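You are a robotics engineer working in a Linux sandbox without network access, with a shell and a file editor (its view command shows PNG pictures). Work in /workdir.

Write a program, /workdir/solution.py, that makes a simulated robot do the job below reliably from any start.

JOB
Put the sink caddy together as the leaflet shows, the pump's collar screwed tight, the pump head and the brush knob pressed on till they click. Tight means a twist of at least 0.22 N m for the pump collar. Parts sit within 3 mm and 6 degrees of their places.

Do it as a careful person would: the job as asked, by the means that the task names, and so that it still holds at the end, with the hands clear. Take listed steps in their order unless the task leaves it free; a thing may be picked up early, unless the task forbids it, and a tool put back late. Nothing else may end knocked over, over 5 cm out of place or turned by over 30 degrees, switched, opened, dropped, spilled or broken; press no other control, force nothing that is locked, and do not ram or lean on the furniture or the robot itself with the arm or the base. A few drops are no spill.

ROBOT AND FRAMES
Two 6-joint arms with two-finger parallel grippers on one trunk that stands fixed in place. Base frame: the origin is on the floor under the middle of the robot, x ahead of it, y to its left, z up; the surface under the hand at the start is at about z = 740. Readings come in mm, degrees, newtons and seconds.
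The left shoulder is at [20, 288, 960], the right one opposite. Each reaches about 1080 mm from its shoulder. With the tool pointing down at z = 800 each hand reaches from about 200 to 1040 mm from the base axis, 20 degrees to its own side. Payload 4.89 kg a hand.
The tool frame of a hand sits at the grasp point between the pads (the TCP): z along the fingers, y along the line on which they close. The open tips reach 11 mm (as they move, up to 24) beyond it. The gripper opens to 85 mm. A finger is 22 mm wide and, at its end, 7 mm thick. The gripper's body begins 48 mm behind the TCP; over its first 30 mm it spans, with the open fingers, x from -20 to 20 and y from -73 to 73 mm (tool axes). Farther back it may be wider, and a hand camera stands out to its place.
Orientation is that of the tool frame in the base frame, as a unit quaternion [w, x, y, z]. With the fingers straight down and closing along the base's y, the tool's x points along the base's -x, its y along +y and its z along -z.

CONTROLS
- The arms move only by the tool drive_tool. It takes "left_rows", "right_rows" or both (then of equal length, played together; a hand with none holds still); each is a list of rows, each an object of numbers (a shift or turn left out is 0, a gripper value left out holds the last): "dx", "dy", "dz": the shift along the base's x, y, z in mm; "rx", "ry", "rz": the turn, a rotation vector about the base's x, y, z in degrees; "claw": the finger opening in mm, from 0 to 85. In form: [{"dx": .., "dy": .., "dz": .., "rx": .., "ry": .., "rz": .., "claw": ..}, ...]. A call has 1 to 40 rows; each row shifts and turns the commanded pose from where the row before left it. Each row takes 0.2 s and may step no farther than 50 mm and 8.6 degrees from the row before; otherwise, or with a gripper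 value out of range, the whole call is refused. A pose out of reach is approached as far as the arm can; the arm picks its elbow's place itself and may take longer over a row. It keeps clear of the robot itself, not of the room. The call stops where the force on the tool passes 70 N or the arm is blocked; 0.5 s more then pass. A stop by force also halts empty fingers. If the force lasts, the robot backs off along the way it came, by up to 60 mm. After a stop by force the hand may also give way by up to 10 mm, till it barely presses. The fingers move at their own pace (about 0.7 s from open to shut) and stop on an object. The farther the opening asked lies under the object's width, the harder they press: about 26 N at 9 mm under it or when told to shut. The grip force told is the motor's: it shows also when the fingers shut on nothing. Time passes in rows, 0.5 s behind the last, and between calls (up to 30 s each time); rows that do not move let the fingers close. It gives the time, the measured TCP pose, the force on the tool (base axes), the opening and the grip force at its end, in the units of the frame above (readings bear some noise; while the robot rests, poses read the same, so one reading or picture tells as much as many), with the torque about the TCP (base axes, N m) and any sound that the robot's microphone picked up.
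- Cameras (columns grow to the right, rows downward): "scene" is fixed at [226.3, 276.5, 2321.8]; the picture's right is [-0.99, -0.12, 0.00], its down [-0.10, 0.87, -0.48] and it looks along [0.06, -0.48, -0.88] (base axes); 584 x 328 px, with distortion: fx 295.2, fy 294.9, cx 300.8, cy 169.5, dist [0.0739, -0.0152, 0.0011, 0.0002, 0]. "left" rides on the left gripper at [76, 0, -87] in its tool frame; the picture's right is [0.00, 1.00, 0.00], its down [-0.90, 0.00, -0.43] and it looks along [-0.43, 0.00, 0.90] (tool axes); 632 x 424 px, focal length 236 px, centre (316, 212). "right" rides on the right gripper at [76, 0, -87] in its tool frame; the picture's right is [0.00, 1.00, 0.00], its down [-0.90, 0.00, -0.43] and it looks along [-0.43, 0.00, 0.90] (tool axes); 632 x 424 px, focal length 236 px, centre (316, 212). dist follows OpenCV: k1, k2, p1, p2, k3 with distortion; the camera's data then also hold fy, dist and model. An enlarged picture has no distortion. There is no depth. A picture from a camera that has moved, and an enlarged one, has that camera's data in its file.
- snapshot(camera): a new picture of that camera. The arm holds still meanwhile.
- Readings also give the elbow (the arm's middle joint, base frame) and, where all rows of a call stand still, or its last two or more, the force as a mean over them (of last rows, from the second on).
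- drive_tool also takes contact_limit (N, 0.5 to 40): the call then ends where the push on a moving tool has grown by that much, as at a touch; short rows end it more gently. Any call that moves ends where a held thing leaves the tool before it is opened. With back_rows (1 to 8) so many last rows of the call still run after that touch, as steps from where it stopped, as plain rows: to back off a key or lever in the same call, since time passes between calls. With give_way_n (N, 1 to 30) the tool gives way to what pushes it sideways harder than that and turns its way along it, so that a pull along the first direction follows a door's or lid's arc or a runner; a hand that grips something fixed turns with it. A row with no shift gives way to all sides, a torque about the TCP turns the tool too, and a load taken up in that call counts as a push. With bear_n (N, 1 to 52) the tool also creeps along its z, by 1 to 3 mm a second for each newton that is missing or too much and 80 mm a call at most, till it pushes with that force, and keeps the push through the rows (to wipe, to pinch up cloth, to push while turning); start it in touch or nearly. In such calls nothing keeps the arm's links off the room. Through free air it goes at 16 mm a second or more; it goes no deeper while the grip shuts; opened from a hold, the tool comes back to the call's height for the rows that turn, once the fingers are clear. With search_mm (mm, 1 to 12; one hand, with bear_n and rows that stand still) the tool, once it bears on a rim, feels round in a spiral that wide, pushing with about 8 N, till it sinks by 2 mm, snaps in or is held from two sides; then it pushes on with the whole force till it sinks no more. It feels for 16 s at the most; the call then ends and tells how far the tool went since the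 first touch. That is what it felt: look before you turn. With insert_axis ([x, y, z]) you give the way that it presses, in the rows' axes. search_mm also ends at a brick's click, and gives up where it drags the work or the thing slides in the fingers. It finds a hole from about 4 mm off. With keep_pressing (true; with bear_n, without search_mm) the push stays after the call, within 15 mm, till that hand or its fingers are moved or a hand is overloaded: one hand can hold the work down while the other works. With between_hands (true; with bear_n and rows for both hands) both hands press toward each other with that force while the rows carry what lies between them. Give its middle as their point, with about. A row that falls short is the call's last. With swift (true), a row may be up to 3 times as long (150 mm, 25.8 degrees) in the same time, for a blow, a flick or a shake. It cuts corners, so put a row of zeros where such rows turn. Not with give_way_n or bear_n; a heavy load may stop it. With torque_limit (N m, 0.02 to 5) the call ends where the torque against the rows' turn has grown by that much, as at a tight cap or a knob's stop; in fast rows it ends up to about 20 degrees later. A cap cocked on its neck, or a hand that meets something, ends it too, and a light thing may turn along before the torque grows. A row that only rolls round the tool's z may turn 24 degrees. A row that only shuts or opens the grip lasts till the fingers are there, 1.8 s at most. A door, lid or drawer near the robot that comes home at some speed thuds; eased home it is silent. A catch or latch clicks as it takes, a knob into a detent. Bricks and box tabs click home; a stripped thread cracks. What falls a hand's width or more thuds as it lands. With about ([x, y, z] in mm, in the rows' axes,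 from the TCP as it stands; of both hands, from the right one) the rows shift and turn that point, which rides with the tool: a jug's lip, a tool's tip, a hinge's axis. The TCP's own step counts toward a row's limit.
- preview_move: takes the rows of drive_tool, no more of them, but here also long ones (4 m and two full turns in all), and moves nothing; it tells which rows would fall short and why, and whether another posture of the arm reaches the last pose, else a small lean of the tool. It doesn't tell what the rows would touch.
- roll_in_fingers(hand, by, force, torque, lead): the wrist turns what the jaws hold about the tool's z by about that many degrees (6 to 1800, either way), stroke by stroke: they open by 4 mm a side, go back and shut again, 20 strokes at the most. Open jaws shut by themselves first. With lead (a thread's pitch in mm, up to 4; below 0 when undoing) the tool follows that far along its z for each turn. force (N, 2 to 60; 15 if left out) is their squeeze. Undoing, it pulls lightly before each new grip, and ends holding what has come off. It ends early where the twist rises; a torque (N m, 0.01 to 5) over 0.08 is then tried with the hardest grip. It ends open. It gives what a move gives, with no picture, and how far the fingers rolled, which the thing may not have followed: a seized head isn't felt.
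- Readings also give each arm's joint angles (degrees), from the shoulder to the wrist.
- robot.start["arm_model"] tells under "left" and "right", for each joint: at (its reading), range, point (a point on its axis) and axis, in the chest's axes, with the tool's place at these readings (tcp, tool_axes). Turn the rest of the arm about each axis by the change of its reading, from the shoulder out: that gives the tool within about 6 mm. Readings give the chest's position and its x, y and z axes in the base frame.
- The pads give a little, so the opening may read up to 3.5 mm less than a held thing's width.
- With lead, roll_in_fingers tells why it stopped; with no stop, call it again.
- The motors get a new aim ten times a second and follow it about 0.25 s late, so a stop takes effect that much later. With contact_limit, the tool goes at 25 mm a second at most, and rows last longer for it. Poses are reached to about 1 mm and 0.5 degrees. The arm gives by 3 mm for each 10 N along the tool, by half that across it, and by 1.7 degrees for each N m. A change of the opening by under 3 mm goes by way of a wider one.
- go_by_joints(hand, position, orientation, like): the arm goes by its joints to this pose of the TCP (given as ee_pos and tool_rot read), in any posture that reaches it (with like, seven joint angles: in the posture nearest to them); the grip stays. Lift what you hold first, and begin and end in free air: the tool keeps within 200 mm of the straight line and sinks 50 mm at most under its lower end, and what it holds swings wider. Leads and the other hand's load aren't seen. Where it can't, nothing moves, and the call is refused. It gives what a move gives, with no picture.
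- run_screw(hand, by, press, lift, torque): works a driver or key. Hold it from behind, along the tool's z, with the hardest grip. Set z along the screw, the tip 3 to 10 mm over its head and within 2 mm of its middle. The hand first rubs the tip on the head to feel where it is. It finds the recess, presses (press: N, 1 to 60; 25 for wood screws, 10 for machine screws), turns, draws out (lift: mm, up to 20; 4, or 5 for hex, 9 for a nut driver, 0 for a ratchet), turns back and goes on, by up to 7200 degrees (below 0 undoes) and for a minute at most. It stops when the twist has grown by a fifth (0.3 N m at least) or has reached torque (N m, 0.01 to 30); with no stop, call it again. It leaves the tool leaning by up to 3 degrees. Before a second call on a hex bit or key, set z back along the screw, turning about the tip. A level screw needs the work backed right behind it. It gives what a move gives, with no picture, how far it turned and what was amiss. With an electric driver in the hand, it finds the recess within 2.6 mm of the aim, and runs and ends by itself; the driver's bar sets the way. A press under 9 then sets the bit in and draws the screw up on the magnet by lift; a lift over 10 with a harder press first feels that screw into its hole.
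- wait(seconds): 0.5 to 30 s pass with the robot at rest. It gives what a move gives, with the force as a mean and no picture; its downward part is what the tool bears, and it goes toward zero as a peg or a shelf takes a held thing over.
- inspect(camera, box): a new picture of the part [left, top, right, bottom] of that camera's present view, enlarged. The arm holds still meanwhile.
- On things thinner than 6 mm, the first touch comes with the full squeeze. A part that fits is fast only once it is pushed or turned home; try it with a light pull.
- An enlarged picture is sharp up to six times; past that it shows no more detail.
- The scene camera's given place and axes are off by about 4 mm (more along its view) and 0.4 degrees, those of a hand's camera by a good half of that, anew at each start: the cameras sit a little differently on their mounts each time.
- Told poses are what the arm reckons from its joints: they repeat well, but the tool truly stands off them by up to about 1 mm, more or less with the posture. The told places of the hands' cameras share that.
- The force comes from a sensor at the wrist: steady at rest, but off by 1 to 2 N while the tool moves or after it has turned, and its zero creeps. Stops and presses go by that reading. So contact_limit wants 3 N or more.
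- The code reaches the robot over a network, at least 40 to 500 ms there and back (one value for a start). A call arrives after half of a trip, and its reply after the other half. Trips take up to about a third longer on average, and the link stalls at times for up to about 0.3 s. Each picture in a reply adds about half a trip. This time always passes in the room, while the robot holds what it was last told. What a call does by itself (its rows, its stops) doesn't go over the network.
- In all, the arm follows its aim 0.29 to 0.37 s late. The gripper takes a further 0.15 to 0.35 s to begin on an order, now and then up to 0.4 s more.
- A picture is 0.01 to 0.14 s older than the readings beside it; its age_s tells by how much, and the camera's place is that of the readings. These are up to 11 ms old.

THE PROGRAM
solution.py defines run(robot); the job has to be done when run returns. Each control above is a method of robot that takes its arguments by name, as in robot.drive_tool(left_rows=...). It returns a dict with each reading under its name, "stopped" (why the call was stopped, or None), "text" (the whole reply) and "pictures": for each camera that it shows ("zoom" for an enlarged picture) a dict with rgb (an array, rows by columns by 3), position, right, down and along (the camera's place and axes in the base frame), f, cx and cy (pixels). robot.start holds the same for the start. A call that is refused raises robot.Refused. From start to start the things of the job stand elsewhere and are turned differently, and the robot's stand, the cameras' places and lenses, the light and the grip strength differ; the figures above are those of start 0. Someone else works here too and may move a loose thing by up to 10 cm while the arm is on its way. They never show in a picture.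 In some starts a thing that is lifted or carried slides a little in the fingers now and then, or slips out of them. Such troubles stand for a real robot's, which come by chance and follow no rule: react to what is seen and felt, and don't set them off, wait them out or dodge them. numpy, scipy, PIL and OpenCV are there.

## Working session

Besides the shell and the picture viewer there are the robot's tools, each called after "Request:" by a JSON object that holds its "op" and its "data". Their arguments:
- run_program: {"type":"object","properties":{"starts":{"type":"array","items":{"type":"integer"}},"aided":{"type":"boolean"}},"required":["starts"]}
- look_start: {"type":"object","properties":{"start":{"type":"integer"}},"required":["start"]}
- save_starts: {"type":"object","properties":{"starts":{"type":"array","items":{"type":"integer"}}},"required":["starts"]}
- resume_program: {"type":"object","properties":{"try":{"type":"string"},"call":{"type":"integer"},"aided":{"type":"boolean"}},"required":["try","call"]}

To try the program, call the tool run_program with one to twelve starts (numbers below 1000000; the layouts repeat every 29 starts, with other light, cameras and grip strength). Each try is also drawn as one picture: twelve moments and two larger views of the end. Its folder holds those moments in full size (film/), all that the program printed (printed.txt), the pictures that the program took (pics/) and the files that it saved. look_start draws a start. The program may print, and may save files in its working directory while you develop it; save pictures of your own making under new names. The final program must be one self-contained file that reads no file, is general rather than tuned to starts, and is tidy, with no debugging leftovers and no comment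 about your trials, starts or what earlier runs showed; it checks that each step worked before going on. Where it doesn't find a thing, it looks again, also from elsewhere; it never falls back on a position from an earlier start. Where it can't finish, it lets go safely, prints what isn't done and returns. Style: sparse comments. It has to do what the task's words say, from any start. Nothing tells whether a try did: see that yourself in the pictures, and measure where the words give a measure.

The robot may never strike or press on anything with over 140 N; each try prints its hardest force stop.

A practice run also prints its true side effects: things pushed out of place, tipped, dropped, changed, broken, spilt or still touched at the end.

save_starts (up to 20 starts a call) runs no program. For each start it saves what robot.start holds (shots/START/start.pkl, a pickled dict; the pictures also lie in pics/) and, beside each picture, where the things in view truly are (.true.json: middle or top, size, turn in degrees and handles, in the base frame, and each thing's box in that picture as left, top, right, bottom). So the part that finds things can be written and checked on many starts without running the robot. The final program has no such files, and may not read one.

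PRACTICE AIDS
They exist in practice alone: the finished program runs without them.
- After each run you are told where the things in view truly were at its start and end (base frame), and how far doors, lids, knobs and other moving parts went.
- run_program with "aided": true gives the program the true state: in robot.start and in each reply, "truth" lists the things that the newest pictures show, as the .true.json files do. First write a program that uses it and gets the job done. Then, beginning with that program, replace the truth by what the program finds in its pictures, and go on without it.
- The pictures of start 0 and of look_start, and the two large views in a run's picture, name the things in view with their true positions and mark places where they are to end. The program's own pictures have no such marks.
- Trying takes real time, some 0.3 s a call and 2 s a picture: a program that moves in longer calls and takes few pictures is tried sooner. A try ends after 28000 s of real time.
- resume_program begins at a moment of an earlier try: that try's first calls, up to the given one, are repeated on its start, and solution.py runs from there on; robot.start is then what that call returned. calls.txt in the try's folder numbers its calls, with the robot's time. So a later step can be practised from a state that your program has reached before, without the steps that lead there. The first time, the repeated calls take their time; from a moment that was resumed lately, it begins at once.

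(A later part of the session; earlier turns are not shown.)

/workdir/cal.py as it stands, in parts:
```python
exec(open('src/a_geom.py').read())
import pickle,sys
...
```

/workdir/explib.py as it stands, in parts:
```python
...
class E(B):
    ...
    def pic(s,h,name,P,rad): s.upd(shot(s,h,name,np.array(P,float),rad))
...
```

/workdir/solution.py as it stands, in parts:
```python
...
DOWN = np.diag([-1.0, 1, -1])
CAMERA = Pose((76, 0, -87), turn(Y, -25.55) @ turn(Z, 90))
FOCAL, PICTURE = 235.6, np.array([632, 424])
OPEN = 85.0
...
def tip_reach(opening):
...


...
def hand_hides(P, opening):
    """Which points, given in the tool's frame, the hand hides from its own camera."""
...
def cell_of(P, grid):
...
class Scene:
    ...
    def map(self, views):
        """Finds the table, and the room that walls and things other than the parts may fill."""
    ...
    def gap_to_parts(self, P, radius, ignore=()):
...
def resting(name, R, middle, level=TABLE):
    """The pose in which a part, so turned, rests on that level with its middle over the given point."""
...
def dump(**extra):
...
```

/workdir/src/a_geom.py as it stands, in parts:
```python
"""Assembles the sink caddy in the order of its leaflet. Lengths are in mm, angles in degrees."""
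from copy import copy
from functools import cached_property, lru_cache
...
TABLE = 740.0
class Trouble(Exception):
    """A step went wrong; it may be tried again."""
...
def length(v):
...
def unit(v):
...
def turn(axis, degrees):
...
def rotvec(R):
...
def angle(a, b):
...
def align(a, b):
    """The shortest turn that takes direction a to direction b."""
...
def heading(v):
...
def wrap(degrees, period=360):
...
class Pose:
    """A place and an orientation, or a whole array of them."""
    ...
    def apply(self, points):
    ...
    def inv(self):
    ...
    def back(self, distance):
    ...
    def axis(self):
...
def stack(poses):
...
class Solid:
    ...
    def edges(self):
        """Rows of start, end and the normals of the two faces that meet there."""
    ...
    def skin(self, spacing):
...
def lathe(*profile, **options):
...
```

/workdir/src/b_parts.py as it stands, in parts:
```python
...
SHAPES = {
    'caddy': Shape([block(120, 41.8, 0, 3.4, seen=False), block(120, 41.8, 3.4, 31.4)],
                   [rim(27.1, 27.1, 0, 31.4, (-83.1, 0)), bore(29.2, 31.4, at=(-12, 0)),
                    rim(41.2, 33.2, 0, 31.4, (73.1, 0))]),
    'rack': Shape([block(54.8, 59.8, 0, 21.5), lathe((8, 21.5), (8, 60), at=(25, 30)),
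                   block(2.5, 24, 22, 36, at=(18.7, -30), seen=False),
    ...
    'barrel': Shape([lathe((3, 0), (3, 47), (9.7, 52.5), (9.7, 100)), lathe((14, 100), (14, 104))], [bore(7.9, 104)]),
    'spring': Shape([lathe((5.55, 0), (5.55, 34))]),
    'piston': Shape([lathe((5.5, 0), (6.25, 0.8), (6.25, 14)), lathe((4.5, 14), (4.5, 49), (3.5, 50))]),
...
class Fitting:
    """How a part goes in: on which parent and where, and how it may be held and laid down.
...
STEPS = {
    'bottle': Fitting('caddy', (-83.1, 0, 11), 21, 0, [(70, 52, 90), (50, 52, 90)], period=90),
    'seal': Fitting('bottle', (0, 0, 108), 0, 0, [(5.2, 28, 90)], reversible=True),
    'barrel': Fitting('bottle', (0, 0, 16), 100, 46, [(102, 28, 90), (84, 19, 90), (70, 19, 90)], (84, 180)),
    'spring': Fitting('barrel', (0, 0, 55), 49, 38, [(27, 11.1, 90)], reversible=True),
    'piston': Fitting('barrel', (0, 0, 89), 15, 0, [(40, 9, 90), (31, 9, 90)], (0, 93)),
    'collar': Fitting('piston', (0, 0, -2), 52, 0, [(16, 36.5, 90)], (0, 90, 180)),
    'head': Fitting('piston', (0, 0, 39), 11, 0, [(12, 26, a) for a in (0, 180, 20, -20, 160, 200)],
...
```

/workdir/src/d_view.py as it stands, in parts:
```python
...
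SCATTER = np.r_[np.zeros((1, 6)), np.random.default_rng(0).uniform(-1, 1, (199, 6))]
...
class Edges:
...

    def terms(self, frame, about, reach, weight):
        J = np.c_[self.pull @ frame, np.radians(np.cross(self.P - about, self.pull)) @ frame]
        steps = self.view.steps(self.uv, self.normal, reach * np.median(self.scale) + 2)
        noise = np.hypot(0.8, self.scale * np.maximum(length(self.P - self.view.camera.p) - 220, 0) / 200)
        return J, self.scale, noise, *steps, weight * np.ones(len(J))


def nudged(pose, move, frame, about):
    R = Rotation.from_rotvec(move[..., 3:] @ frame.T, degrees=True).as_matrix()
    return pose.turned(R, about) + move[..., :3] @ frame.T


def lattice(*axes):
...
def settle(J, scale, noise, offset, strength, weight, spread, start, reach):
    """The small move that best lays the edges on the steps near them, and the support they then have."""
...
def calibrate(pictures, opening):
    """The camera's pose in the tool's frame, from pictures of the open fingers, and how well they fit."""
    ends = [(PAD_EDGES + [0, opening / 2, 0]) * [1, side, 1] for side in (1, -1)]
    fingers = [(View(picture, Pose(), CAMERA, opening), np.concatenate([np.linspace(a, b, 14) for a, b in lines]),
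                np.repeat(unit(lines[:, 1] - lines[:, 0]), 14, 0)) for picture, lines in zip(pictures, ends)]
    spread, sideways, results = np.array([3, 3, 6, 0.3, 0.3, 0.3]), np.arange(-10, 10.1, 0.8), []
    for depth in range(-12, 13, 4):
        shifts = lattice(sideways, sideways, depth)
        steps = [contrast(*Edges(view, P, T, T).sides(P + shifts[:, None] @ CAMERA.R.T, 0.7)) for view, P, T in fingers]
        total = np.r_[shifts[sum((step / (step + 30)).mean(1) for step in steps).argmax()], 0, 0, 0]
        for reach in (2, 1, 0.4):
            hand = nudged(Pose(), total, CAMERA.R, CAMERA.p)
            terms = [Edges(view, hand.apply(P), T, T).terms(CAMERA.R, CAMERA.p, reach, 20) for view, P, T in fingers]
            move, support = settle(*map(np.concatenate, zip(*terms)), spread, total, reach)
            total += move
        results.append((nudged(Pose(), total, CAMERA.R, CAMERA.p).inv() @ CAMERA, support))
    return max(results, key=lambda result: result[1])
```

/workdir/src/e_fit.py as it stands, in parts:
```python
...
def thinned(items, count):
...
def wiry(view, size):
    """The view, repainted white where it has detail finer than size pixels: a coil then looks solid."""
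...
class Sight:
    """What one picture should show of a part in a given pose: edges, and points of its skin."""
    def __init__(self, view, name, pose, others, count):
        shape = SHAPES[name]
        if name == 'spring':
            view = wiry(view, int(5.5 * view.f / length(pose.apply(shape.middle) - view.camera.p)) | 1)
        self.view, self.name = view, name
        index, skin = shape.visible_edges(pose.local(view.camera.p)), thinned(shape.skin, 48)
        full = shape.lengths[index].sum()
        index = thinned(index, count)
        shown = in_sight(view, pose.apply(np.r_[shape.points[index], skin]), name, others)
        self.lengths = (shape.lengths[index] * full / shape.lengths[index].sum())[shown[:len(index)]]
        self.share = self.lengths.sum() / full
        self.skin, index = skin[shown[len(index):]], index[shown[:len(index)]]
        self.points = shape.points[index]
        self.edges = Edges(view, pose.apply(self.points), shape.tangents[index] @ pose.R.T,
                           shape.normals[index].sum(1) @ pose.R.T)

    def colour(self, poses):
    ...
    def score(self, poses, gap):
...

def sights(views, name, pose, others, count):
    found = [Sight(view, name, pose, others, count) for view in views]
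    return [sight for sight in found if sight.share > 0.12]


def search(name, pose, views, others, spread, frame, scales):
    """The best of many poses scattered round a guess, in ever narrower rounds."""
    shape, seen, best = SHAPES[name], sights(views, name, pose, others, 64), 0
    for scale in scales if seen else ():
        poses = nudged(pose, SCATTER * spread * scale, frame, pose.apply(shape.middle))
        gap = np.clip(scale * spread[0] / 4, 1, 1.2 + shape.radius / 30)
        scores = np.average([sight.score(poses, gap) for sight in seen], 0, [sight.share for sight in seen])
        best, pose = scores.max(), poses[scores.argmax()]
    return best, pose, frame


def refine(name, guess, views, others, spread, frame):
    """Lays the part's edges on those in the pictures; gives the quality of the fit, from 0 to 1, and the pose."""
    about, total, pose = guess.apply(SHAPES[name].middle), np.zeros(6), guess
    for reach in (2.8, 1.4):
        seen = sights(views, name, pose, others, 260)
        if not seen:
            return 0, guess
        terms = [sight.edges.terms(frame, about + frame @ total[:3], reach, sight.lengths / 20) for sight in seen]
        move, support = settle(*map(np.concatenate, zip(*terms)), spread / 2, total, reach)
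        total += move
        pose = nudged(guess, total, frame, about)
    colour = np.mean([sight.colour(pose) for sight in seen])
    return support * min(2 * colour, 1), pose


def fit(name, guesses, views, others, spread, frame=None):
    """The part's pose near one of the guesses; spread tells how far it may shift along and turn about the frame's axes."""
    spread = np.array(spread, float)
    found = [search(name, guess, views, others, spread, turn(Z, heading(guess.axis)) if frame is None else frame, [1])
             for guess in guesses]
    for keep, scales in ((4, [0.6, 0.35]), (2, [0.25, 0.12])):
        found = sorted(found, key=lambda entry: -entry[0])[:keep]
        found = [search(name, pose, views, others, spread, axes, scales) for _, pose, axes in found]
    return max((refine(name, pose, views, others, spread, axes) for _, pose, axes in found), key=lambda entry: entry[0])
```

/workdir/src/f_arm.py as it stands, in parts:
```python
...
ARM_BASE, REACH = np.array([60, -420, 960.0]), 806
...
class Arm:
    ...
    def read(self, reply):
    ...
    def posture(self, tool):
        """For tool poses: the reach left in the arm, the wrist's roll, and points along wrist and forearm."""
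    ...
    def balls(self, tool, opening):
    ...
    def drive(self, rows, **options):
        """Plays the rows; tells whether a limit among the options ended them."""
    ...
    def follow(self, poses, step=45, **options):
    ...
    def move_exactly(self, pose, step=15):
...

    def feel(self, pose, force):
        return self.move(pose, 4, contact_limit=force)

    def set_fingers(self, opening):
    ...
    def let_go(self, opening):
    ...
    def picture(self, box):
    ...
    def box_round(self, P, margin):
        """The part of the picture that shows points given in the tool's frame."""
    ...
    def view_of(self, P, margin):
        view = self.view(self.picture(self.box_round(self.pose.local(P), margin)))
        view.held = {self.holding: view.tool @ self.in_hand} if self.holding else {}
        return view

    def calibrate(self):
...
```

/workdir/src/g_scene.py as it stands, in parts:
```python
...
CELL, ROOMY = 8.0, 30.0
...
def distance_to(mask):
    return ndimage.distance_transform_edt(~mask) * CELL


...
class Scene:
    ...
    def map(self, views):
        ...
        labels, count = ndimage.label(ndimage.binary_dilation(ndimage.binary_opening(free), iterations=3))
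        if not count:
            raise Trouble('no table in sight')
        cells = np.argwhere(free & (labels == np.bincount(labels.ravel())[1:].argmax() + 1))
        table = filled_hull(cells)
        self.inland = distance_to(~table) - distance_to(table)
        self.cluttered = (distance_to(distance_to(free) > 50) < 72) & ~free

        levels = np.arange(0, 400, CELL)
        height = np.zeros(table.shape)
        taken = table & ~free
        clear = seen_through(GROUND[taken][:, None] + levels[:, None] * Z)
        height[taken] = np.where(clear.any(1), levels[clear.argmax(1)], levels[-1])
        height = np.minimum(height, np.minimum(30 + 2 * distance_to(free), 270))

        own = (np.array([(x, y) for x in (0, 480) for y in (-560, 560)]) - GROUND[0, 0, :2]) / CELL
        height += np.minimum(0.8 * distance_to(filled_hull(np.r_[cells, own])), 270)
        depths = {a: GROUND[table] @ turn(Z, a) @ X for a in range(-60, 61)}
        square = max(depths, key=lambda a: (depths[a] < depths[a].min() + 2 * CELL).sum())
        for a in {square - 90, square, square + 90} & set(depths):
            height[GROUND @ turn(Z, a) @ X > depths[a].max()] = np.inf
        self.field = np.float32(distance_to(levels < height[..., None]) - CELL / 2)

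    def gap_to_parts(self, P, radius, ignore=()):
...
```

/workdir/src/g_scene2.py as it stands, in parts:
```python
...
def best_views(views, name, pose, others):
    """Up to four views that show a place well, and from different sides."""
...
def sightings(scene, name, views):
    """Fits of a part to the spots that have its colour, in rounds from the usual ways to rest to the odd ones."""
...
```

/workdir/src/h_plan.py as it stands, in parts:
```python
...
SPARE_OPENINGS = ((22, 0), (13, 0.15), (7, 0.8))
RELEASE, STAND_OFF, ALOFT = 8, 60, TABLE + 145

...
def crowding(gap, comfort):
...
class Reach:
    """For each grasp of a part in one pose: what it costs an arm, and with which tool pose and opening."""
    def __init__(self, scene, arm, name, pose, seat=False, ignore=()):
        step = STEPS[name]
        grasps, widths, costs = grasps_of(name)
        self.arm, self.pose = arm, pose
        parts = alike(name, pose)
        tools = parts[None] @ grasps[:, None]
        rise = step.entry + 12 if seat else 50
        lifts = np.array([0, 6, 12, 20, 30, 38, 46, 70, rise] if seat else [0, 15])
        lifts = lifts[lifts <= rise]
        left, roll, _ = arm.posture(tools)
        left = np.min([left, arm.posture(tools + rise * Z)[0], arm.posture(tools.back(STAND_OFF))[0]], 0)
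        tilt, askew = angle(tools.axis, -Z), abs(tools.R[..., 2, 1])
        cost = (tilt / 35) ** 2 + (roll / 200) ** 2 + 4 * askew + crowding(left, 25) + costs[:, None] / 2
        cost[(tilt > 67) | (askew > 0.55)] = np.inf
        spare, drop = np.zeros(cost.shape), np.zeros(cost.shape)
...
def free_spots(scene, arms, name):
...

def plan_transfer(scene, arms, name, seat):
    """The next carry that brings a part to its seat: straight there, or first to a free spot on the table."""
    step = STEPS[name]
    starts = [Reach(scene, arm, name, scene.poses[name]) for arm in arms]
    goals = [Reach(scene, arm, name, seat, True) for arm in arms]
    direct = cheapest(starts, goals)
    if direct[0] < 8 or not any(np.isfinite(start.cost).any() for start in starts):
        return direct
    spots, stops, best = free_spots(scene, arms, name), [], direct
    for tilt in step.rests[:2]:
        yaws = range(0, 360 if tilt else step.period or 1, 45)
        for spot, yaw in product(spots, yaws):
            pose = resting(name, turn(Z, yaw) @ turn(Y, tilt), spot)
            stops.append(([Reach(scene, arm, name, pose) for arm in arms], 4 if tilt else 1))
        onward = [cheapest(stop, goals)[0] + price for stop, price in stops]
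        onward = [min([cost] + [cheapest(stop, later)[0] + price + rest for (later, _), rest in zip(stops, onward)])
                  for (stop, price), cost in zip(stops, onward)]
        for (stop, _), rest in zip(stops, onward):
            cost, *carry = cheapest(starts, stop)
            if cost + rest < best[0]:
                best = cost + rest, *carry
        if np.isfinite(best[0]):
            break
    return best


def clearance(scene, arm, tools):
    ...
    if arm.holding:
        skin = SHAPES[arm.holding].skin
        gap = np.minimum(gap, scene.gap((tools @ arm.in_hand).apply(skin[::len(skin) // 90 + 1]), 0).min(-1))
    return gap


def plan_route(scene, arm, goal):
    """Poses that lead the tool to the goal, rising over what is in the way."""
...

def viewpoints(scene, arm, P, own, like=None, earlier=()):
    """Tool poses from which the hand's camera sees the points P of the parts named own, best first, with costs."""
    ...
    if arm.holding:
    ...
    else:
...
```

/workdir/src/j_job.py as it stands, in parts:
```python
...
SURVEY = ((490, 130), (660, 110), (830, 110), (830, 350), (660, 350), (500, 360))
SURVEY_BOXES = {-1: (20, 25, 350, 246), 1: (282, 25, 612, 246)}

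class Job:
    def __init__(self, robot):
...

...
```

View /workdir/view/a.png

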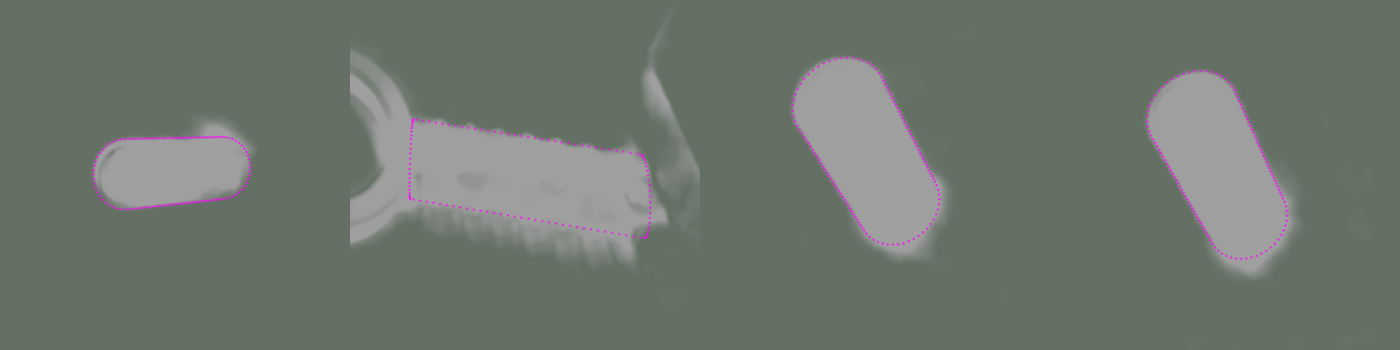

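```bash
cd /workdir && python - <<'E'
s=open('src/e_fit.py').read()
s=s.replace("""        if name == 'spring':
            view = wiry(view, int(5.5 * view.f / length(pose.apply(shape.middle) - view.camera.p)) | 1)
""","")
a=s.index("def sights(")
s=s[:a]+'''def sights(views, name, pose, others, count):
    if name == 'spring':
        middle = pose.apply(SHAPES[name].middle)
        views = views + [wiry(view, min(int(5.5 * view.f / length(middle - view.camera.p)), 70) | 1) for view in views]
    found = [Sight(view, name, pose, others, count) for view in views]
    return [sight for sight in found if sight.share > 0.12 or sight.lengths.sum() > 70]


def search(name, pose, frame, views, others, spread, scales):
    """The best of many poses scattered round a guess, in ever narrower rounds."""
    seen, best = sights(views, name, pose, others, 80), 0
    for scale in scales if seen else ():
        poses = nudged(pose, SCATTER * spread * scale, frame)
        gap = np.clip(scale * spread[0] / 4, 0.8, 1.2 + SHAPES[name].radius / 30)
        scores = np.average([sight.score(poses, gap) for sight in seen], 0, [sight.share for sight in seen])
        best, pose, frame = scores.max(), poses[scores.argmax()], poses[scores.argmax()] @ pose.inv() @ frame
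    return best, pose, frame


def refine(name, guess, frame, views, others, spread):
    """Lays the part's edges on those in the pictures; gives the quality of the fit, from 0 to 1, and the pose."""
    total, pose = np.zeros(6), guess
    for reach in (2.8, 1.4):
        seen = sights(views, name, pose, others, 300)
        if not seen:
            return 0, guess
        terms = [sight.edges.terms(frame, reach, sight.lengths / 20) for sight in seen]
        move, support = settle(*map(np.concatenate, zip(*terms)), np.divide(spread, 2), total, reach)
        total += move
        pose = nudged(guess, total, frame)
    return support * min(2 * np.mean([sight.colour(pose) for sight in seen]), 1), pose


def best_of(fits):
    return max(fits, key=lambda entry: entry[0], default=(0, None))


def level_frame(name, pose):
    return Pose(pose.apply(SHAPES[name].bulk), turn(Z, heading(pose.axis)))


def fit(name, guesses, views, others, spread, frame=None):
    """Quality and pose of a part that lies off one of the guesses by at most spread: three shifts, three turns."""
    spread = np.array(spread, float)
    found = [(0, guess, level_frame(name, guess) if frame is None else frame) for guess in guesses]
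    for keep, scales in ((None, [1]), (4, [0.6, 0.35]), (2, [0.25, 0.12])):
        found = sorted(found, key=lambda entry: -entry[0])[:keep]
        found = [search(name, pose, axes, views, others, spread, scales) for _, pose, axes in found]
    return best_of(refine(name, pose, axes, views, others, spread) for _, pose, axes in found)


def track(name, pose, views, others):
    """Fits a resting part anew; a tilt or a wider move has to fit clearly better to be believed."""
    upright = abs(pose.axis[2]) > 0.99
    if upright:
        pose = pose.turned(align(pose.axis, np.sign(pose.axis[2]) * Z), pose.apply(SHAPES[name].bulk))
    pitch, yaw = 0 if upright else 4, 0 if upright and name in STEPS and not STEPS[name].period else 5
    quality, pose = fit(name, [pose], views, others, (4, 4, 2, 0, pitch, yaw))
    for spread in ((11, 11, 11, 0, 2 * pitch, 3 * yaw), (4, 4, 4, 14, 14, yaw)):
        if quality < 0.72:
            better, other = fit(name, [pose], views, others, spread)
            if better > quality + 0.08:
                quality, pose = better, other
    return quality, pose


def track_held(name, pose, view):
    """Fits a part in the fingers, where it may have slid and swung about the line between the pads."""
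    frame = view.tool.back(8 - tip_reach(view.opening))
    roll = 10 if name == 'head' else 0.4
    firm = refine(name, pose, frame, [view], {}, (1, 0.8, 0.7, 0.4 + roll * (1 - abs(frame.axis @ pose.axis)), 0.4, roll))
    loose = best_of([refine(name, firm[1], frame, [view], {}, (3, 0.8, 3, 2, 5, max(roll, 2))),
                     fit(name, [pose], [view], {}, (8, 0.8, 10, 2, 16, max(roll, 2)), frame)])
    return loose if loose[0] > firm[0] + 0.09 else firm
'''
open('src/e_fit.py','w').write(s)

s=open('src/d_view.py').read()
s=s.replace("""    def terms(self, frame, about, reach, weight):
        J = np.c_[self.pull @ frame, np.radians(np.cross(self.P - about, self.pull)) @ frame]""","""    def terms(self, frame, reach, weight):
        J = np.c_[self.pull @ frame.R, np.radians(np.cross(self.P - frame.p, self.pull)) @ frame.R]""")
s=s.replace("""def nudged(pose, move, frame, about):
    R = Rotation.from_rotvec(move[..., 3:] @ frame.T, degrees=True).as_matrix()
    return pose.turned(R, about) + move[..., :3] @ frame.T""","""def nudged(pose, move, frame):
    R = Rotation.from_rotvec(move[..., 3:] @ frame.R.T, degrees=True).as_matrix()
    return pose.turned(R, frame.p) + move[..., :3] @ frame.R.T""")
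s=s.replace("CAMERA.R, CAMERA.p","CAMERA")
open('src/d_view.py','w').write(s)

s=open('src/b_parts.py').read()
s=s.replace("'collar': Fitting('piston', (0, 0, -2), 52,","'collar': Fitting('barrel', (0, 0, 87), 52,")
s=s.replace("lathe((5.55, 0), (5.55, 34))","lathe((5.55, 0), (5.55, 33.5))")
open('src/b_parts.py','w').write(s)

s=open('src/h_plan.py').read()
s=s.replace("RELEASE, STAND_OFF, ALOFT = 8, 60, TABLE + 145","RELEASE, HOVER, STAND_OFF, ALOFT = 8, 15, 60, TABLE + 145").replace("step.entry + 12 if","step.entry + HOVER if")
s=s.replace("""        skin = SHAPES[arm.holding].skin
        gap = np.minimum(gap, scene.gap((tools @ arm.in_hand).apply(skin[::len(skin) // 90 + 1]), 0).min(-1))""","""        gap = np.minimum(gap, scene.gap((tools @ arm.in_hand).apply(thinned(SHAPES[arm.holding].skin, 90)), 0).min(-1))""")
a=s.index("def viewpoints(")
s=s[:a]+'''def viewpoints(scene, arm, name, earlier):
    """Tool poses from which the hand's camera sees a part, from another side than in the earlier views."""
    P = scene.poses[name].apply(thinned(SHAPES[name].skin, 40))
    middle = (P.min(0) + P.max(0)) / 2
    outward = heading(middle - ARM_BASE * arm.mirror)
    leans = (0, 0), (20, 0), (38, 0), (25, 60), (25, -60)
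    turns = [arm.pose.R] + [turn(Z, outward + side) @ turn(Y, -lean) @ turn(Z, roll - side) @ DOWN
                            for (lean, side), roll in product(leans, (0, -55, 55, -110, 110, 160))]
    offsets = lattice((0, 42, 84), (0, -58, 58), 1.1 * SHAPES[name].radius + np.array([37, 62, 97, 132, 182, 252]))
    tools = stack([Pose(middle - R @ offset, R) for R in turns for offset in offsets])
    tools = tools[(arm.posture(tools)[0] > 2) & (tools.p[:, 2] < TABLE + 360)]
    cost = 2 * crowding(clearance(scene, arm, tools) - 8, 20)
    tools, cost = tools[np.isfinite(cost)], cost[np.isfinite(cost)]

    P = thinned(P[scene.gap_to_parts(P, 0, [name]) >= min(1, scene.gap_to_parts(P, 0, [name]).max())], 14)
    eyes, local = tools.apply(CAMERA.p), tools.local(P).reshape(-1, 3)
    q = CAMERA.local(local)
    hidden = hand_hides(local, arm.opening) | (abs(q[:, :2]) * FOCAL > 0.46 * PICTURE * q[:, 2:]).any(1)
    rays = P[:, None] + unit(eyes[:, None] - P)[:, :, None] * np.geomspace(5, 150, 14)[:, None]
    hidden = hidden.reshape(-1, len(P)) | (scene.gap_to_parts(rays, 0, [name]) < 0).any(2)

    sight = eyes - middle
    turning = np.degrees(np.arccos(np.clip((np.einsum('nij,ij->n', tools.R, arm.pose.R) - 1) / 2, -1, 1)))
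    cost += 6 * hidden.mean(1) + length(sight) / 120 + ((angle(sight, Z) - 30) / 20) ** 2
    cost += length(tools.p - arm.pose.p) / 400 + turning / 90 + np.maximum(ALOFT - tools.p[:, 2], 0) / 25
    for view in earlier:
        cost += np.maximum(32 - angle(sight, view.camera.p - middle), 0) / 6
    return tools[np.argsort(cost)[:6]]
'''
open('src/h_plan.py','w').write(s)

s=open('src/f_arm.py').read()
s=s.replace("""    def feel(self, pose, force):
        return self.move(pose, 4, contact_limit=force)
""","""    def feel(self, pose, force, step=1.5):
        return self.move(pose, step, contact_limit=force)

    def grip(self, name, width):
        self.drive([{'claw': 0.0}])
        self.drive([{}, {}])
        if not -3.5 < self.opening - width < 2.5:
            raise Trouble(f'the fingers missed the {name}')
        self.holding, self.width = name, self.opening
""")
s=s.replace("""        view = self.view(self.picture(self.box_round(self.pose.local(P), margin)))
        view.held = {self.holding: view.tool @ self.in_hand} if self.holding else {}
        return view
""","""        return self.view(self.picture(self.box_round(self.pose.local(P), margin)))
""")
open('src/f_arm.py','w').write(s)

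s=open('src/j_job.py').read()
a=s.index("class Job")
s=s[:a].rstrip()+'''
FINDING_ORDER = 'caddy rack fin bottle brush knob grid head seal piston cup barrel collar spring'.split()
IN_RACK = {'fin': Pose((25, -30, 22)), 'barrel': Pose((25, 30, 22))}
HOPS = [r * turn(Z, a) @ X for r, count in ((1.1, 6), (2.2, 10)) for a in np.arange(count) * 360 / count]
PITCH, THREAD, TWIST = 3, 9, 0.31
TRIES = 7


def credible(name, quality):
    return quality > (0.27 if name == 'spring' else 0.36)


class Job:
    def __init__(self, robot):
        self.robot = robot
        self.arms = [Arm(robot, 'left'), Arm(robot, 'right')]
        self.arm = self.arms[0]
        self.scene = Scene()
        self.poses = self.scene.poses
        self.done, self.fastened, self.mirages = [], set(), []
        self.origin = self.fresh = None

    # ------------------------------------------------------------ moving

    def use(self, arm):
        if arm is not self.arm:
            self.park(self.arm)
            self.arm, self.fresh = arm, None

    def park(self, arm):
        self.travel(Pose(np.array([390, -440, 1060]) * arm.mirror, turn(Y, -15) @ DOWN), arm)

    def travel(self, goal, arm=None):
        arm = arm or self.arm
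        route = plan_route(self.scene, arm, goal)
        if route is None:
            raise Trouble(f'no clear way for the {arm.side} hand')
        arm.follow(route, 20 if arm.holding else 45)

    def rise(self, room):
        """Lifts the hand until it, and what it holds, has that much room."""
        arm = self.arm
        tools = arm.pose + np.arange(0, 160, 4)[:, None] * Z
        gap = np.where(arm.posture(tools)[0] > -6, clearance(self.scene, arm, tools), -np.inf)
        arm.move(tools[np.minimum(gap, room).argmax()], 7)

    def withdraw(self):
        arm = self.arm
        arm.let_go(arm.opening + RELEASE)
        tools = stack([arm.pose.back(d) for d in range(0, STAND_OFF + 1, 10)])
        gap = clearance(self.scene, arm, tools)
        arm.move(tools[np.cumprod(gap > min(gap[0], 0) - 3).sum() - 1], 8)
        self.rise(20)
        arm.set_fingers(OPEN)

    # ------------------------------------------------------------ looking

    def survey(self):
        views = []
        for arm in sorted(self.arms, key=lambda arm: arm is not self.arm):
            self.use(arm)
            own = []
            for x, y in SURVEY:
                pose = Pose(np.array([x, -y, 1045]) * arm.mirror, turn(Y, -15) @ DOWN)
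                boxes = [box for side, box in SURVEY_BOXES.items()
                         if cell_of(pose.p + (120, 110 * side, 0), self.scene.inland) > -60]
                if not boxes or clearance(self.scene, arm, pose) < 15:
                    continue
                self.travel(pose)
                if arm.calibration < 0.88:
                    arm.calibrate()
                own += [arm.view(arm.picture(box)) for box in boxes]
            tints_seen = [view.table_tint for view in own if view.table_tint is not None]
            arm.table_tint = np.median(tints_seen, 0) if tints_seen else None
            for view in own:
                view.camera = view.tool @ arm.mount
            views += own
        return views

    def find(self, name, views):
        if name in IN_RACK and 'rack' in self.poses:
            guess = self.poses['rack'] @ IN_RACK[name]
            quality, pose = fit(name, [guess], best_views(views, name, guess, self.poses), self.poses, (3, 3, 1, 0, 0, 1))
            if quality > 0.5:
                return pose
        found = []
        for fits in sightings(self.scene, name, views):
            found += [(quality - 0.3 * sum(n == name and length(p - pose.p) < 12 for n, p in self.mirages), pose)
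                      for quality, pose in fits]
            if best_of(found)[0] > 0.62:
                break
        quality, pose = best_of(found)
        return pose if quality > 0.35 else None

    def take_stock(self):
        """Looks over the whole table and finds every thing that is not where it was last seen."""
        views = self.survey()
        before = dict(self.poses)
        for name, pose in before.items():
            if name not in self.done:
                seen_from = best_views(views, name, pose, before)
                quality, now = refine(name, pose, level_frame(name, pose), seen_from, before, (2, 2, 1, 0, 0, 1))
                if quality < 0.5 or length(now.p - pose.p) > 3:
                    del self.poses[name]
        if 'caddy' not in self.poses:
            for name in self.done:
                del self.poses[name]
        for name in FINDING_ORDER:
            if name in ('caddy', 'brush'):
                self.scene.map(views)
            pose = None if name in self.poses else self.find(name, views)
            if name == 'caddy' and name not in self.poses and before:
                move = Pose() if pose is None else pose @ before[name].inv()
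                self.poses.update({seated: move @ before[seated] for seated in (name, *self.done)})
            if pose is not None:
                self.poses[name] = pose
        self.scene.map(views)

    def look(self, name, earlier):
        for tool in viewpoints(self.scene, self.arm, name, earlier):
            route = plan_route(self.scene, self.arm, tool)
            if route is not None:
                self.arm.follow(route)
                return self.arm.view_of(self.poses[name].apply(SHAPES[name].skin), 16)
        raise Trouble(f'cannot get a view of the {name}')

    def measure(self, name):
        """Takes close pictures of a thing from several sides and fits its pose to them."""
        views = [self.look(name, [])]
        for _ in range(2):
            views.append(self.look(name, views))
            quality, pose = track(name, self.poses[name], views[-2:], self.poses)
            if credible(name, quality):
                self.poses[name], self.fresh = pose, name
                return views[-2:]
        if name != 'caddy':
            self.undo(name)
            self.mirages.append((name, self.poses.pop(name).p))
        raise Trouble(f'the {name} is not where it was')

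    def look_at_held(self, around=np.zeros((0, 3))):
        arm, name = self.arm, self.arm.holding
        view = arm.view_of(np.r_[(arm.pose @ arm.in_hand).apply(SHAPES[name].skin), around], 10)
        quality, pose = track_held(name, view.tool @ arm.in_hand, view)
        if quality > 0.25:
            arm.in_hand = view.tool.inv() @ pose
        view.held = {name: view.tool @ arm.in_hand}
        return view

    def shift_seen(self, name, view):
        """How far one picture shows a thing off its known place; it must still be about there."""
        pose = self.poses[name]
        quality, now = refine(name, pose, level_frame(name, pose), [view], self.poses, (3, 3, 0.2, 0, 0, 0))
        if not credible(name, quality + 0.08) or length(now.p - pose.p) > 3:
            raise Trouble(f'the {name} has moved')
        return now.p - pose.p

    # ------------------------------------------------------------ carrying

    def pick(self, name, start, grasp):
        arm, tool = self.arm, start.tool[grasp]
        arm.set_fingers(start.opening[grasp])
        self.travel(tool.back(STAND_OFF))
        self.shift_seen(name, arm.view_of(self.poses[name].apply(SHAPES[name].skin), 16))
        arm.move_exactly(tool.back(STAND_OFF - 15))
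        if arm.feel(tool, 6, 3) and length(arm.pose.p - tool.p) > 2.5:
            raise Trouble(f'the hand met something on its way to the {name}')
        arm.move_exactly(tool)
        in_hand = arm.pose.inv() @ start.part[grasp]
        arm.grip(name, start.width[grasp])
        arm.in_hand = in_hand + ((tool.inv() @ start.part[grasp]).p - in_hand.p) * Y
        self.origin = start.part[grasp]
        del self.poses[name]
        self.rise(16)
        self.look_at_held()

    def lower(self, target, entry, slack, beyond):
        """Lowers the held part to within slack of the target, feeling for the way in where it is stopped."""
        arm = self.arm
        tool = target @ arm.in_hand.inv()
        height, lowest, hops = entry + 4, np.inf, []
        centre = shift = np.zeros(3)
        for _ in range(26):
            arm.move_exactly(tool + shift + height * Z)
            touched = arm.feel(tool + shift + -beyond * Z, 4)
            left, loaded = arm.pose.p[2] - tool.p[2], arm.force
            if not touched or left < slack:
                return
            height = left + 2.5
            arm.move_exactly(tool + shift + height * Z)
            push = (loaded - arm.force) * [1, 1, 0]
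            if left < lowest - 2:
                lowest, centre, hops = left, shift, list(HOPS)
            if length(push) > 1.2:
                shift = shift + 0.7 * unit(push)
            elif hops:
                shift = centre + hops.pop(0)
            else:
                break
        raise Trouble(f'the {arm.holding} does not go in')

    def set_down(self, target, entry=0):
        self.travel(target @ self.arm.in_hand.inv() + (entry + HOVER) * Z)
        self.look_at_held()
        self.lower(target, entry, 4, 1.5)
        self.leave()

    def leave(self):
        arm = self.arm
        if arm.holding:
            self.poses[arm.holding] = arm.pose @ arm.in_hand
        self.withdraw()

    # ------------------------------------------------------------ fitting

    def seat(self, name):
        step = STEPS[name]
        yaw = self.poses['grid' if name == 'fin' else 'caddy'].yaw
        return Pose(self.poses[step.parent].apply(step.seat), turn(Z, yaw))

    def insert(self, name, target, drop):
        arm, step = self.arm, STEPS[name]
        self.travel(target @ arm.in_hand.inv() + (step.entry + HOVER) * Z)
        mouth = self.poses[step.parent].apply(SHAPES[step.parent].skin)
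        distance = length(mouth - self.seat(name).p - step.entry * Z)
        view = self.look_at_held(mouth[distance < distance.min() + (65 if step.parent == 'caddy' else 40)])
        target += self.shift_seen(step.parent, view) / 2
        arm.sounds.clear()
        if step.snaps:
            self.lower(target, step.entry, step.entry - 3.5, 0)
            self.press(target)
        else:
            self.lower(target + drop * Z, step.entry - drop, 2.5, 0 if drop else 1.5)
        self.poses[name] = arm.pose @ arm.in_hand + -drop * Z
        if name == 'collar':
            self.screw()
        self.withdraw()

    def press(self, target):
        arm = self.arm
        for force in (0, 12, 18, 25):
            if force:
                arm.feel(arm.pose + -(arm.pose @ arm.in_hand).local(target.p)[2] * -Z + -0.4 * force * Z, force, 0.8)
                arm.move_exactly(arm.pose + 0.5 * Z)
            if any('snap' in sound or 'click' in sound for sound in arm.sounds):
                self.fastened.add(arm.holding)
                return
        raise Trouble(f'the {arm.holding} does not click')

    def screw(self):
        """Turns the held collar down its thread, stroke by stroke, until the twist is high enough."""
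        arm, centre, first = self.arm, self.poses['collar'].p, self.arm.pose
        width = arm.width

        def at(degrees, sunk=0.0):
            return first.turned(turn(-Z, degrees), centre) + -sunk * Z

        def limit(way):
            tools = stack([at(way * degrees, THREAD) for degrees in range(10, 130, 10)])
            gap = self.scene.gap(*arm.balls(tools, width + RELEASE), ['collar']).min(1)
            return way * 10 * np.cumprod((arm.posture(tools)[0] > 3) & (gap > 0)).sum()

        low, high = limit(-1), limit(1)
        free_run = (centre[2] - self.seat('collar').p[2] + THREAD - 2.5) * 360 / PITCH
        now = turned = 0.0
        for _ in range(120):
            sunk = min(turned * PITCH / 360, THREAD - 1)
            if now > high - 12:
                arm.let_go(width + RELEASE)
                arm.follow([at(a, sunk) for a in np.linspace(now, low, int((now - low) / 8) + 2)[1:]])
                now = low
            if not arm.holding:
                arm.move_exactly(at(now, sunk))
                arm.grip('collar', width)
            swift = turned < free_run - 10
            way = min(high - now, free_run - turned if swift else 45)
            steps = np.linspace(0, way, int(way / (8 if swift else 1.3)) + 2)[1:]
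            stopped = arm.follow([at(now + a, min(sunk + a * PITCH / 360, THREAD)) for a in steps],
                                 torque_limit=0.4 if swift else 0.09)
            if stopped:
                way = wrap(-rotvec(arm.pose.R @ at(now + way / 2).R.T)[2]) + way / 2
            now, turned = now + way, turned + way
            self.poses['collar'] = Pose(centre - min(turned * PITCH / 360, THREAD) * Z)
            if stopped and self.tighten(centre, width):
                self.fastened.add('collar')
                return
            if turned > free_run + 1000:
                break
        arm.let_go(width + RELEASE)
        raise Trouble('the collar does not get tight')

    def tighten(self, centre, width):
        """Nudges the collar on; the twist is the wrist's torque less what it reads with the fingers open."""
        arm = self.arm
        arm.let_go(width + RELEASE)
        arm.drive([{}] * 3)
        idle = arm.moment[2]
        arm.grip('collar', width)
        for _ in range(16):
            arm.follow([arm.pose.turned(turn(-Z, 0.8), centre)])
            if arm.moment[2] - idle > TWIST:
                break
        loaded = arm.moment[2]
        arm.let_go(width + RELEASE)
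        arm.drive([{}] * 3)
        return loaded - arm.moment[2] > TWIST - 0.04

    def undo(self, name):
        if name in self.done:
            del self.done[self.done.index(name):]

    def check(self, name):
        """Whether a part sits in its place, as seen from close by."""
        step = STEPS[name]
        if name == 'spring':
            self.measure('barrel')
            self.poses[name] = self.seat(name)
            return True
        views = self.measure(name)
        parent = self.poses[step.parent]
        quality, parent = refine(step.parent, parent, Pose(parent.p), views, self.poses, (2, 2, 0.6, 0, 0, 0))
        if quality > 0.5:
            self.poses[step.parent] = parent
        pose, seat, middle = self.poses[name], self.seat(name), SHAPES[name].height / 2 * Z
        off = pose.apply(middle) - seat.apply(middle) + (name == 'collar') * THREAD * Z
        lean = angle(pose.axis, Z)
        return (length(off[:2]) < (1.1 if name == 'piston' else 2.2) and abs(off[2]) < 2.5
                and (min(lean, 180 - lean) if step.reversible else lean) < 4.5
                and (not step.period or abs(wrap(pose.yaw - seat.yaw, step.period)) < 4.5))

    def carry(self, name, place):
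        """One carry toward a place, which is asked for anew as things are measured; tells whether it got there."""
        step, fitting = STEPS[name], place == self.seat
        arms = self.arms
        for measured in (False, True):
            target = place(name)
            cost, *plan = plan_transfer(self.scene, self.arms, name, target, arms)
            if not np.isfinite(cost):
                raise Trouble(f'no way to grasp the {name}')
            start, goal, grasp = plan
            if not measured:
                self.use(start.arm)
                arms = [start.arm]
                if fitting and self.fresh != step.parent and goal.pose is target:
                    self.measure(step.parent)
                self.measure(name)
        self.pick(name, start, grasp)
        if fitting and goal.pose is target:
            self.insert(name, goal.part[grasp], goal.drop[grasp])
        else:
            self.set_down(goal.part[grasp])
        return goal.pose is target

    def in_the_way(self, name):
        """A loose part that lies on the named one, or in its place."""
        ends = stack([self.poses[name], self.seat(name)])
        P = (ends[:, None] + np.arange(4, 70, 5)[:, None] * Z).apply(SHAPES[name].skin)
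        for other in STEPS:
            if other != name and other in self.poses and other not in self.done:
                if SHAPES[other].distance(self.poses[other].local(P)).min() < -1.5:
                    return other

    def aside(self, name):
        return resting(name, turn(Y, STEPS[name].rests[0]), free_spots(self.scene, self.arms, name)[0])

    def advance(self, name):
        if name not in self.poses or 'caddy' not in self.poses:
            raise Trouble(f'the {name} or the caddy is not in sight')
        other = self.in_the_way(name)
        if other:
            self.carry(other, self.aside)
        elif self.carry(name, self.seat) and self.check(name):
            self.done.append(name)

    def recover(self):
        """Puts back what the hand holds and gets the hand clear."""
        arm = self.arm
        self.fresh = None
        if arm.holding and arm.opening < arm.width - 4:
            self.poses.pop(arm.holding, None)
            arm.holding = None
        if arm.holding and arm.holding not in self.poses:
            with suppress(Trouble):
                self.rise(16)
                self.set_down(self.origin, 40 * (arm.holding in IN_RACK))
        self.leave()

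    def assemble(self):
        self.scene.map([arm.view(self.robot.start['pictures'][arm.side]) for arm in self.arms])
        self.park(self.arms[1])
        tries, troubled = dict.fromkeys(STEPS, 0), True
        while len(self.done) < len(STEPS):
            name = list(STEPS)[len(self.done)]
            tries[name] += 1
            if tries[name] > TRIES:
                break
            try:
                if troubled:
                    self.take_stock()
                troubled = False
                self.advance(name)
            except (Trouble, self.robot.Refused) as trouble:
                print(f'{name}: {trouble}')
                troubled = True
                with suppress(Trouble):
                    self.recover()
        self.park(self.arm)


def run(robot):
    job = Job(robot)
    try:
        job.assemble()
    except (Trouble, robot.Refused) as trouble:
        print(trouble)
    missing = [name for name in STEPS if name not in job.done]
    print(f'not done: {", ".join(missing)}' if missing else 'done')
'''
open('src/j_job.py','w').write(s)
s=open('src/a_geom.py').read()
s=s.replace("from copy import copy","from contextlib import suppress\nfrom copy import copy")
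open('src/a_geom.py','w').write(s)
s=open('src/h_plan.py').read()
s=s.replace("def plan_transfer(scene, arms, name, seat):","def plan_transfer(scene, arms, name, seat, pickers):").replace("starts = [Reach(scene, arm, name, scene.poses[name]) for arm in arms]","starts = [Reach(scene, arm, name, scene.poses[name]) for arm in pickers]")
open('src/h_plan.py','w').write(s)
E
cat > devlog.py <<'E'


import pickle, time, resource, builtins
cv2.setNumThreads(1)
NAMES={'sink caddy':'caddy','parts rack':'rack','soap bottle':'bottle','neck seal':'seal','pump barrel':'barrel','pump spring':'spring','pump piston':'piston','pump collar':'collar','pump head':'head','brush cup':'cup','brush head':'brush','brush knob':'knob','drain grid':'grid','sponge fin':'fin'}
class Dev:
    truth={}; n=0; f=open('log.txt','w'); vf=open('views.pkl','wb'); ff=open('fits.pkl','wb'); t=0; calls=0; t0=time.time(); fresh=(); tag='survey'
def log(*a): builtins.print('%d/%.0f'%(Dev.calls,Dev.t),*a,file=Dev.f,flush=True)
def print(*a): log('PRINT',*a)
np.set_printoptions(precision=1,suppress=True,linewidth=200)
def true_pose(n):
    t=Dev.truth[n]; R=turn(Z,t['yaw'])@turn(Y,t['tilt'])
    return Pose(np.array(t['centre'])-R@SHAPES[n].middle,R)
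def err(n,p):
    if n not in Dev.truth or p is None: return ''
    t=Dev.truth[n]; return 'err%s %s tilt %s'%('' if n in Dev.fresh else '(old)',p.apply(SHAPES[n].middle)-t['centre'],t['tilt'])+(' dyaw %.0f'%wrap(p.yaw-t['yaw'],STEPS[n].period) if n in STEPS and STEPS[n].period else '')
def ps(p): return 'None' if p is None else '%s t%.0f y%.0f'%(p.p-TABLE*Z,angle(p.axis,Z),p.yaw)
class Spy:
    def __init__(s,robot): s.r=robot; s.start=robot.start; s.Refused=robot.Refused; s.take(robot.start)
    def take(s,r):
        Dev.t=r.get('time_s',Dev.t)
        if r.get('pictures'):
            new={NAMES[t['name']]:t for t in r.get('truth') or [] if t['name'] in NAMES}
            Dev.truth={**Dev.truth,**new}; Dev.fresh=tuple(new)
        return r
    def __getattr__(s,k):
        def call(**a):
            Dev.calls+=1
            r=s.take(getattr(s.r,k)(**a))
            if r.get('heard') or (r.get('stopped') and 'asked' not in r['stopped']): log('  !',r.get('heard'),str(r.get('stopped'))[:90])
            return r
        return call
def pp(p): return (np.array(p.p),np.array(p.R))
def hook(owner,name,after=None,before=None):
    f=getattr(owner,name) if owner else globals()[name]
    def g(*a,**k):
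        if before: before(*a,**k)
        r=f(*a,**k)
        if after: after(r,*a,**k)
        return r
    setattr(owner,name,g) if owner else globals().__setitem__(name,g)
def _v(v,arm,pic):
    v.id=Dev.n; Dev.n+=1
    pickle.dump(dict(png=cv2.imencode('.png',np.ascontiguousarray(pic['rgb']))[1],f=v.f,cx=pic['cx'],cy=pic['cy'],tool=pp(v.tool),camera=pp(v.camera),opening=v.opening,side=arm.side,truth=Dev.truth,fresh=Dev.fresh,call=Dev.calls,held={arm.holding:pp(v.tool@arm.in_hand)} if arm.holding else {},tag=Dev.tag,poses={n:pp(p) for n,p in Dev.job.poses.items()}),Dev.vf); Dev.vf.flush()
def rec(kind,n,views,q,p): pickle.dump((kind,n,[v.id for v in views],q,pp(p)),Dev.ff); Dev.ff.flush(); return 'v%s q%.2f'%(','.join(str(v.id) for v in views),q)
hook(Arm,'view',_v)
hook(Job,'__init__',lambda r,j,*a:setattr(Dev,'job',j))
hook(Job,'survey',lambda r,j,*a:log('survey',len(r),[round(float(a.calibration),2) for a in j.arms]),lambda j,*a:setattr(Dev,'tag','survey'))
hook(Job,'look',None,lambda j,n,*a:setattr(Dev,'tag',n))
hook(Job,'look_at_held',None,lambda j,*a:setattr(Dev,'tag','held '+j.arm.holding))
hook(Job,'find',lambda p,j,n,v:log(' find',n,ps(p),err(n,p)))
hook(Job,'advance',None,lambda j,n:log('==',n))
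def _pick(j,n,s,g): Dev.tag='pre '+n; log(' pick',n,j.arm.side,'tilt %.0f w%.0f open%.0f cost %.1f'%(angle(s.tool[g].axis,-Z),s.width[g],s.opening[g],s.cost[g]))
hook(Job,'pick',None,_pick)
hook(Arm,'grip',lambda r,a,n,w:n!='collar' and abs(a.opening-w)>1 and log(' grip',a.opening))
hook(None,'track',lambda r,n,p,vs,o:log(' track',n,rec('track',n,vs,*r),ps(r[1]),err(n,r[1])))
hook(None,'track_held',lambda r,n,p,v,*a:log(' held',n,rec('held',n,[v],*r),'d',(r[1].p-p.p)@v.tool.R,'r',rotvec(r[1].R@p.R.T)@v.tool.R,err(n,r[1])))
hook(None,'refine',lambda r,*a:setattr(Dev,'last',r))
_ss=Job.shift_seen
def _shift(j,n,v):
    try: return _ss(j,n,v)
    finally: log(' seen',n,rec('seen',n,[v],*Dev.last),Dev.last[1].p-j.poses[n].p)
Job.shift_seen=_shift
def _feel(r,a,pose,force,*x):
    if r or a.holding: log('  feel',force,r,'left',a.pose.p-pose.p,'F',a.force,'foot %.1f'%((a.pose@a.in_hand).p[2]-TABLE) if a.holding else '')
hook(Arm,'feel',_feel)
def _fo(r,a,poses,*x,**k):
    if 'torque_limit' in k and (r or Dev.verbose): log('  turn',len(poses),r,'F',a.force,'M %.2f'%a.moment[2],'z %.1f'%a.pose.p[2])
Dev.verbose=False
hook(Arm,'follow',_fo)
_t=Job.tighten
def _tighten(j,*a):
    M=[]; rd=j.arm.read
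    j.arm.read=lambda r:(rd(r),M.append(round(100*j.arm.moment[2])))
    try: r=_t(j,*a)
    finally: del j.arm.read
    log('  tighten',r,*M); return r
Job.tighten=_tighten
hook(Job,'check',lambda r,j,n:log(' check',n,'OK' if r else 'BAD',j.poses[n].p-j.seat(n).p if n in j.poses else None))
_run=run
def run(robot):
    robot=Spy(robot)
    try: _run(robot)
    except BaseException:
        import traceback; log('CRASH',traceback.format_exc()[-900:]); raise
    finally: log('END real %.0f cpu %.0f MB %.0f views %d'%(time.time()-Dev.t0,time.process_time(),resource.getrusage(0).ru_maxrss/1024,Dev.n))
E
cat > build.sh <<'E'
#!/bin/sh
cd /workdir; if [ "$1" = final ]; then cat src/*.py > solution.py; else cat src/*.py devlog.py $1 > solution.py; fi; python -m py_compile solution.py
E
chmod +x build.sh; ./build.sh; timeout 200 python mock.py 0; cat /tmp/mock/log.txt | tail -5
```

```text
440/318  find spring None 
440/318 == bottle
440/318 PRINT bottle: the bottle or the caddy is not in sight
443/323 PRINT not done: bottle, seal, barrel, spring, piston, collar, head, cup, brush, knob, grid, fin
443/323 END real 116 cpu 117 MB 325 views 170
```

```bash
cd /workdir && python - <<'E'
s=open('src/g_scene.py').read()
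s=s.replace("""        self.field = np.float32(distance_to(levels < height[..., None]) - CELL / 2)
""","""        across = np.stack([distance_to(level < height) for level in levels])
        self.field = np.stack([np.hypot(across[k::-1], levels[:k + 1, None, None]).min(0) - CELL / 2
                               for k in range(len(levels))], -1)
""").replace("levels = np.arange(0, 400, CELL)","levels = np.arange(0, 400, CELL, np.float32)")
s=s.replace("return ndimage.distance_transform_edt(~mask) * CELL","return np.minimum(cv2.distanceTransform(np.uint8(~mask), cv2.DIST_L2, cv2.DIST_MASK_PRECISE), 999) * CELL")
open('src/g_scene.py','w').write(s)
s=open('src/j_job.py').read()
s=s.replace("""        arm = self.arm
        for force in (0, 12, 18, 25):
            if force:
                arm.feel(arm.pose + -(arm.pose @ arm.in_hand).local(target.p)[2] * -Z + -0.4 * force * Z, force, 0.8)
""","""        arm = self.arm
        home = arm.pose + (target.p - (arm.pose @ arm.in_hand).p) * Z
        for force in (0, 12, 18, 25):
            if force:
                arm.feel(home + -0.4 * force * Z, force, 0.8)
""")
open('src/j_job.py','w').write(s)
E
./build.sh
```

```text
(no output)
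```

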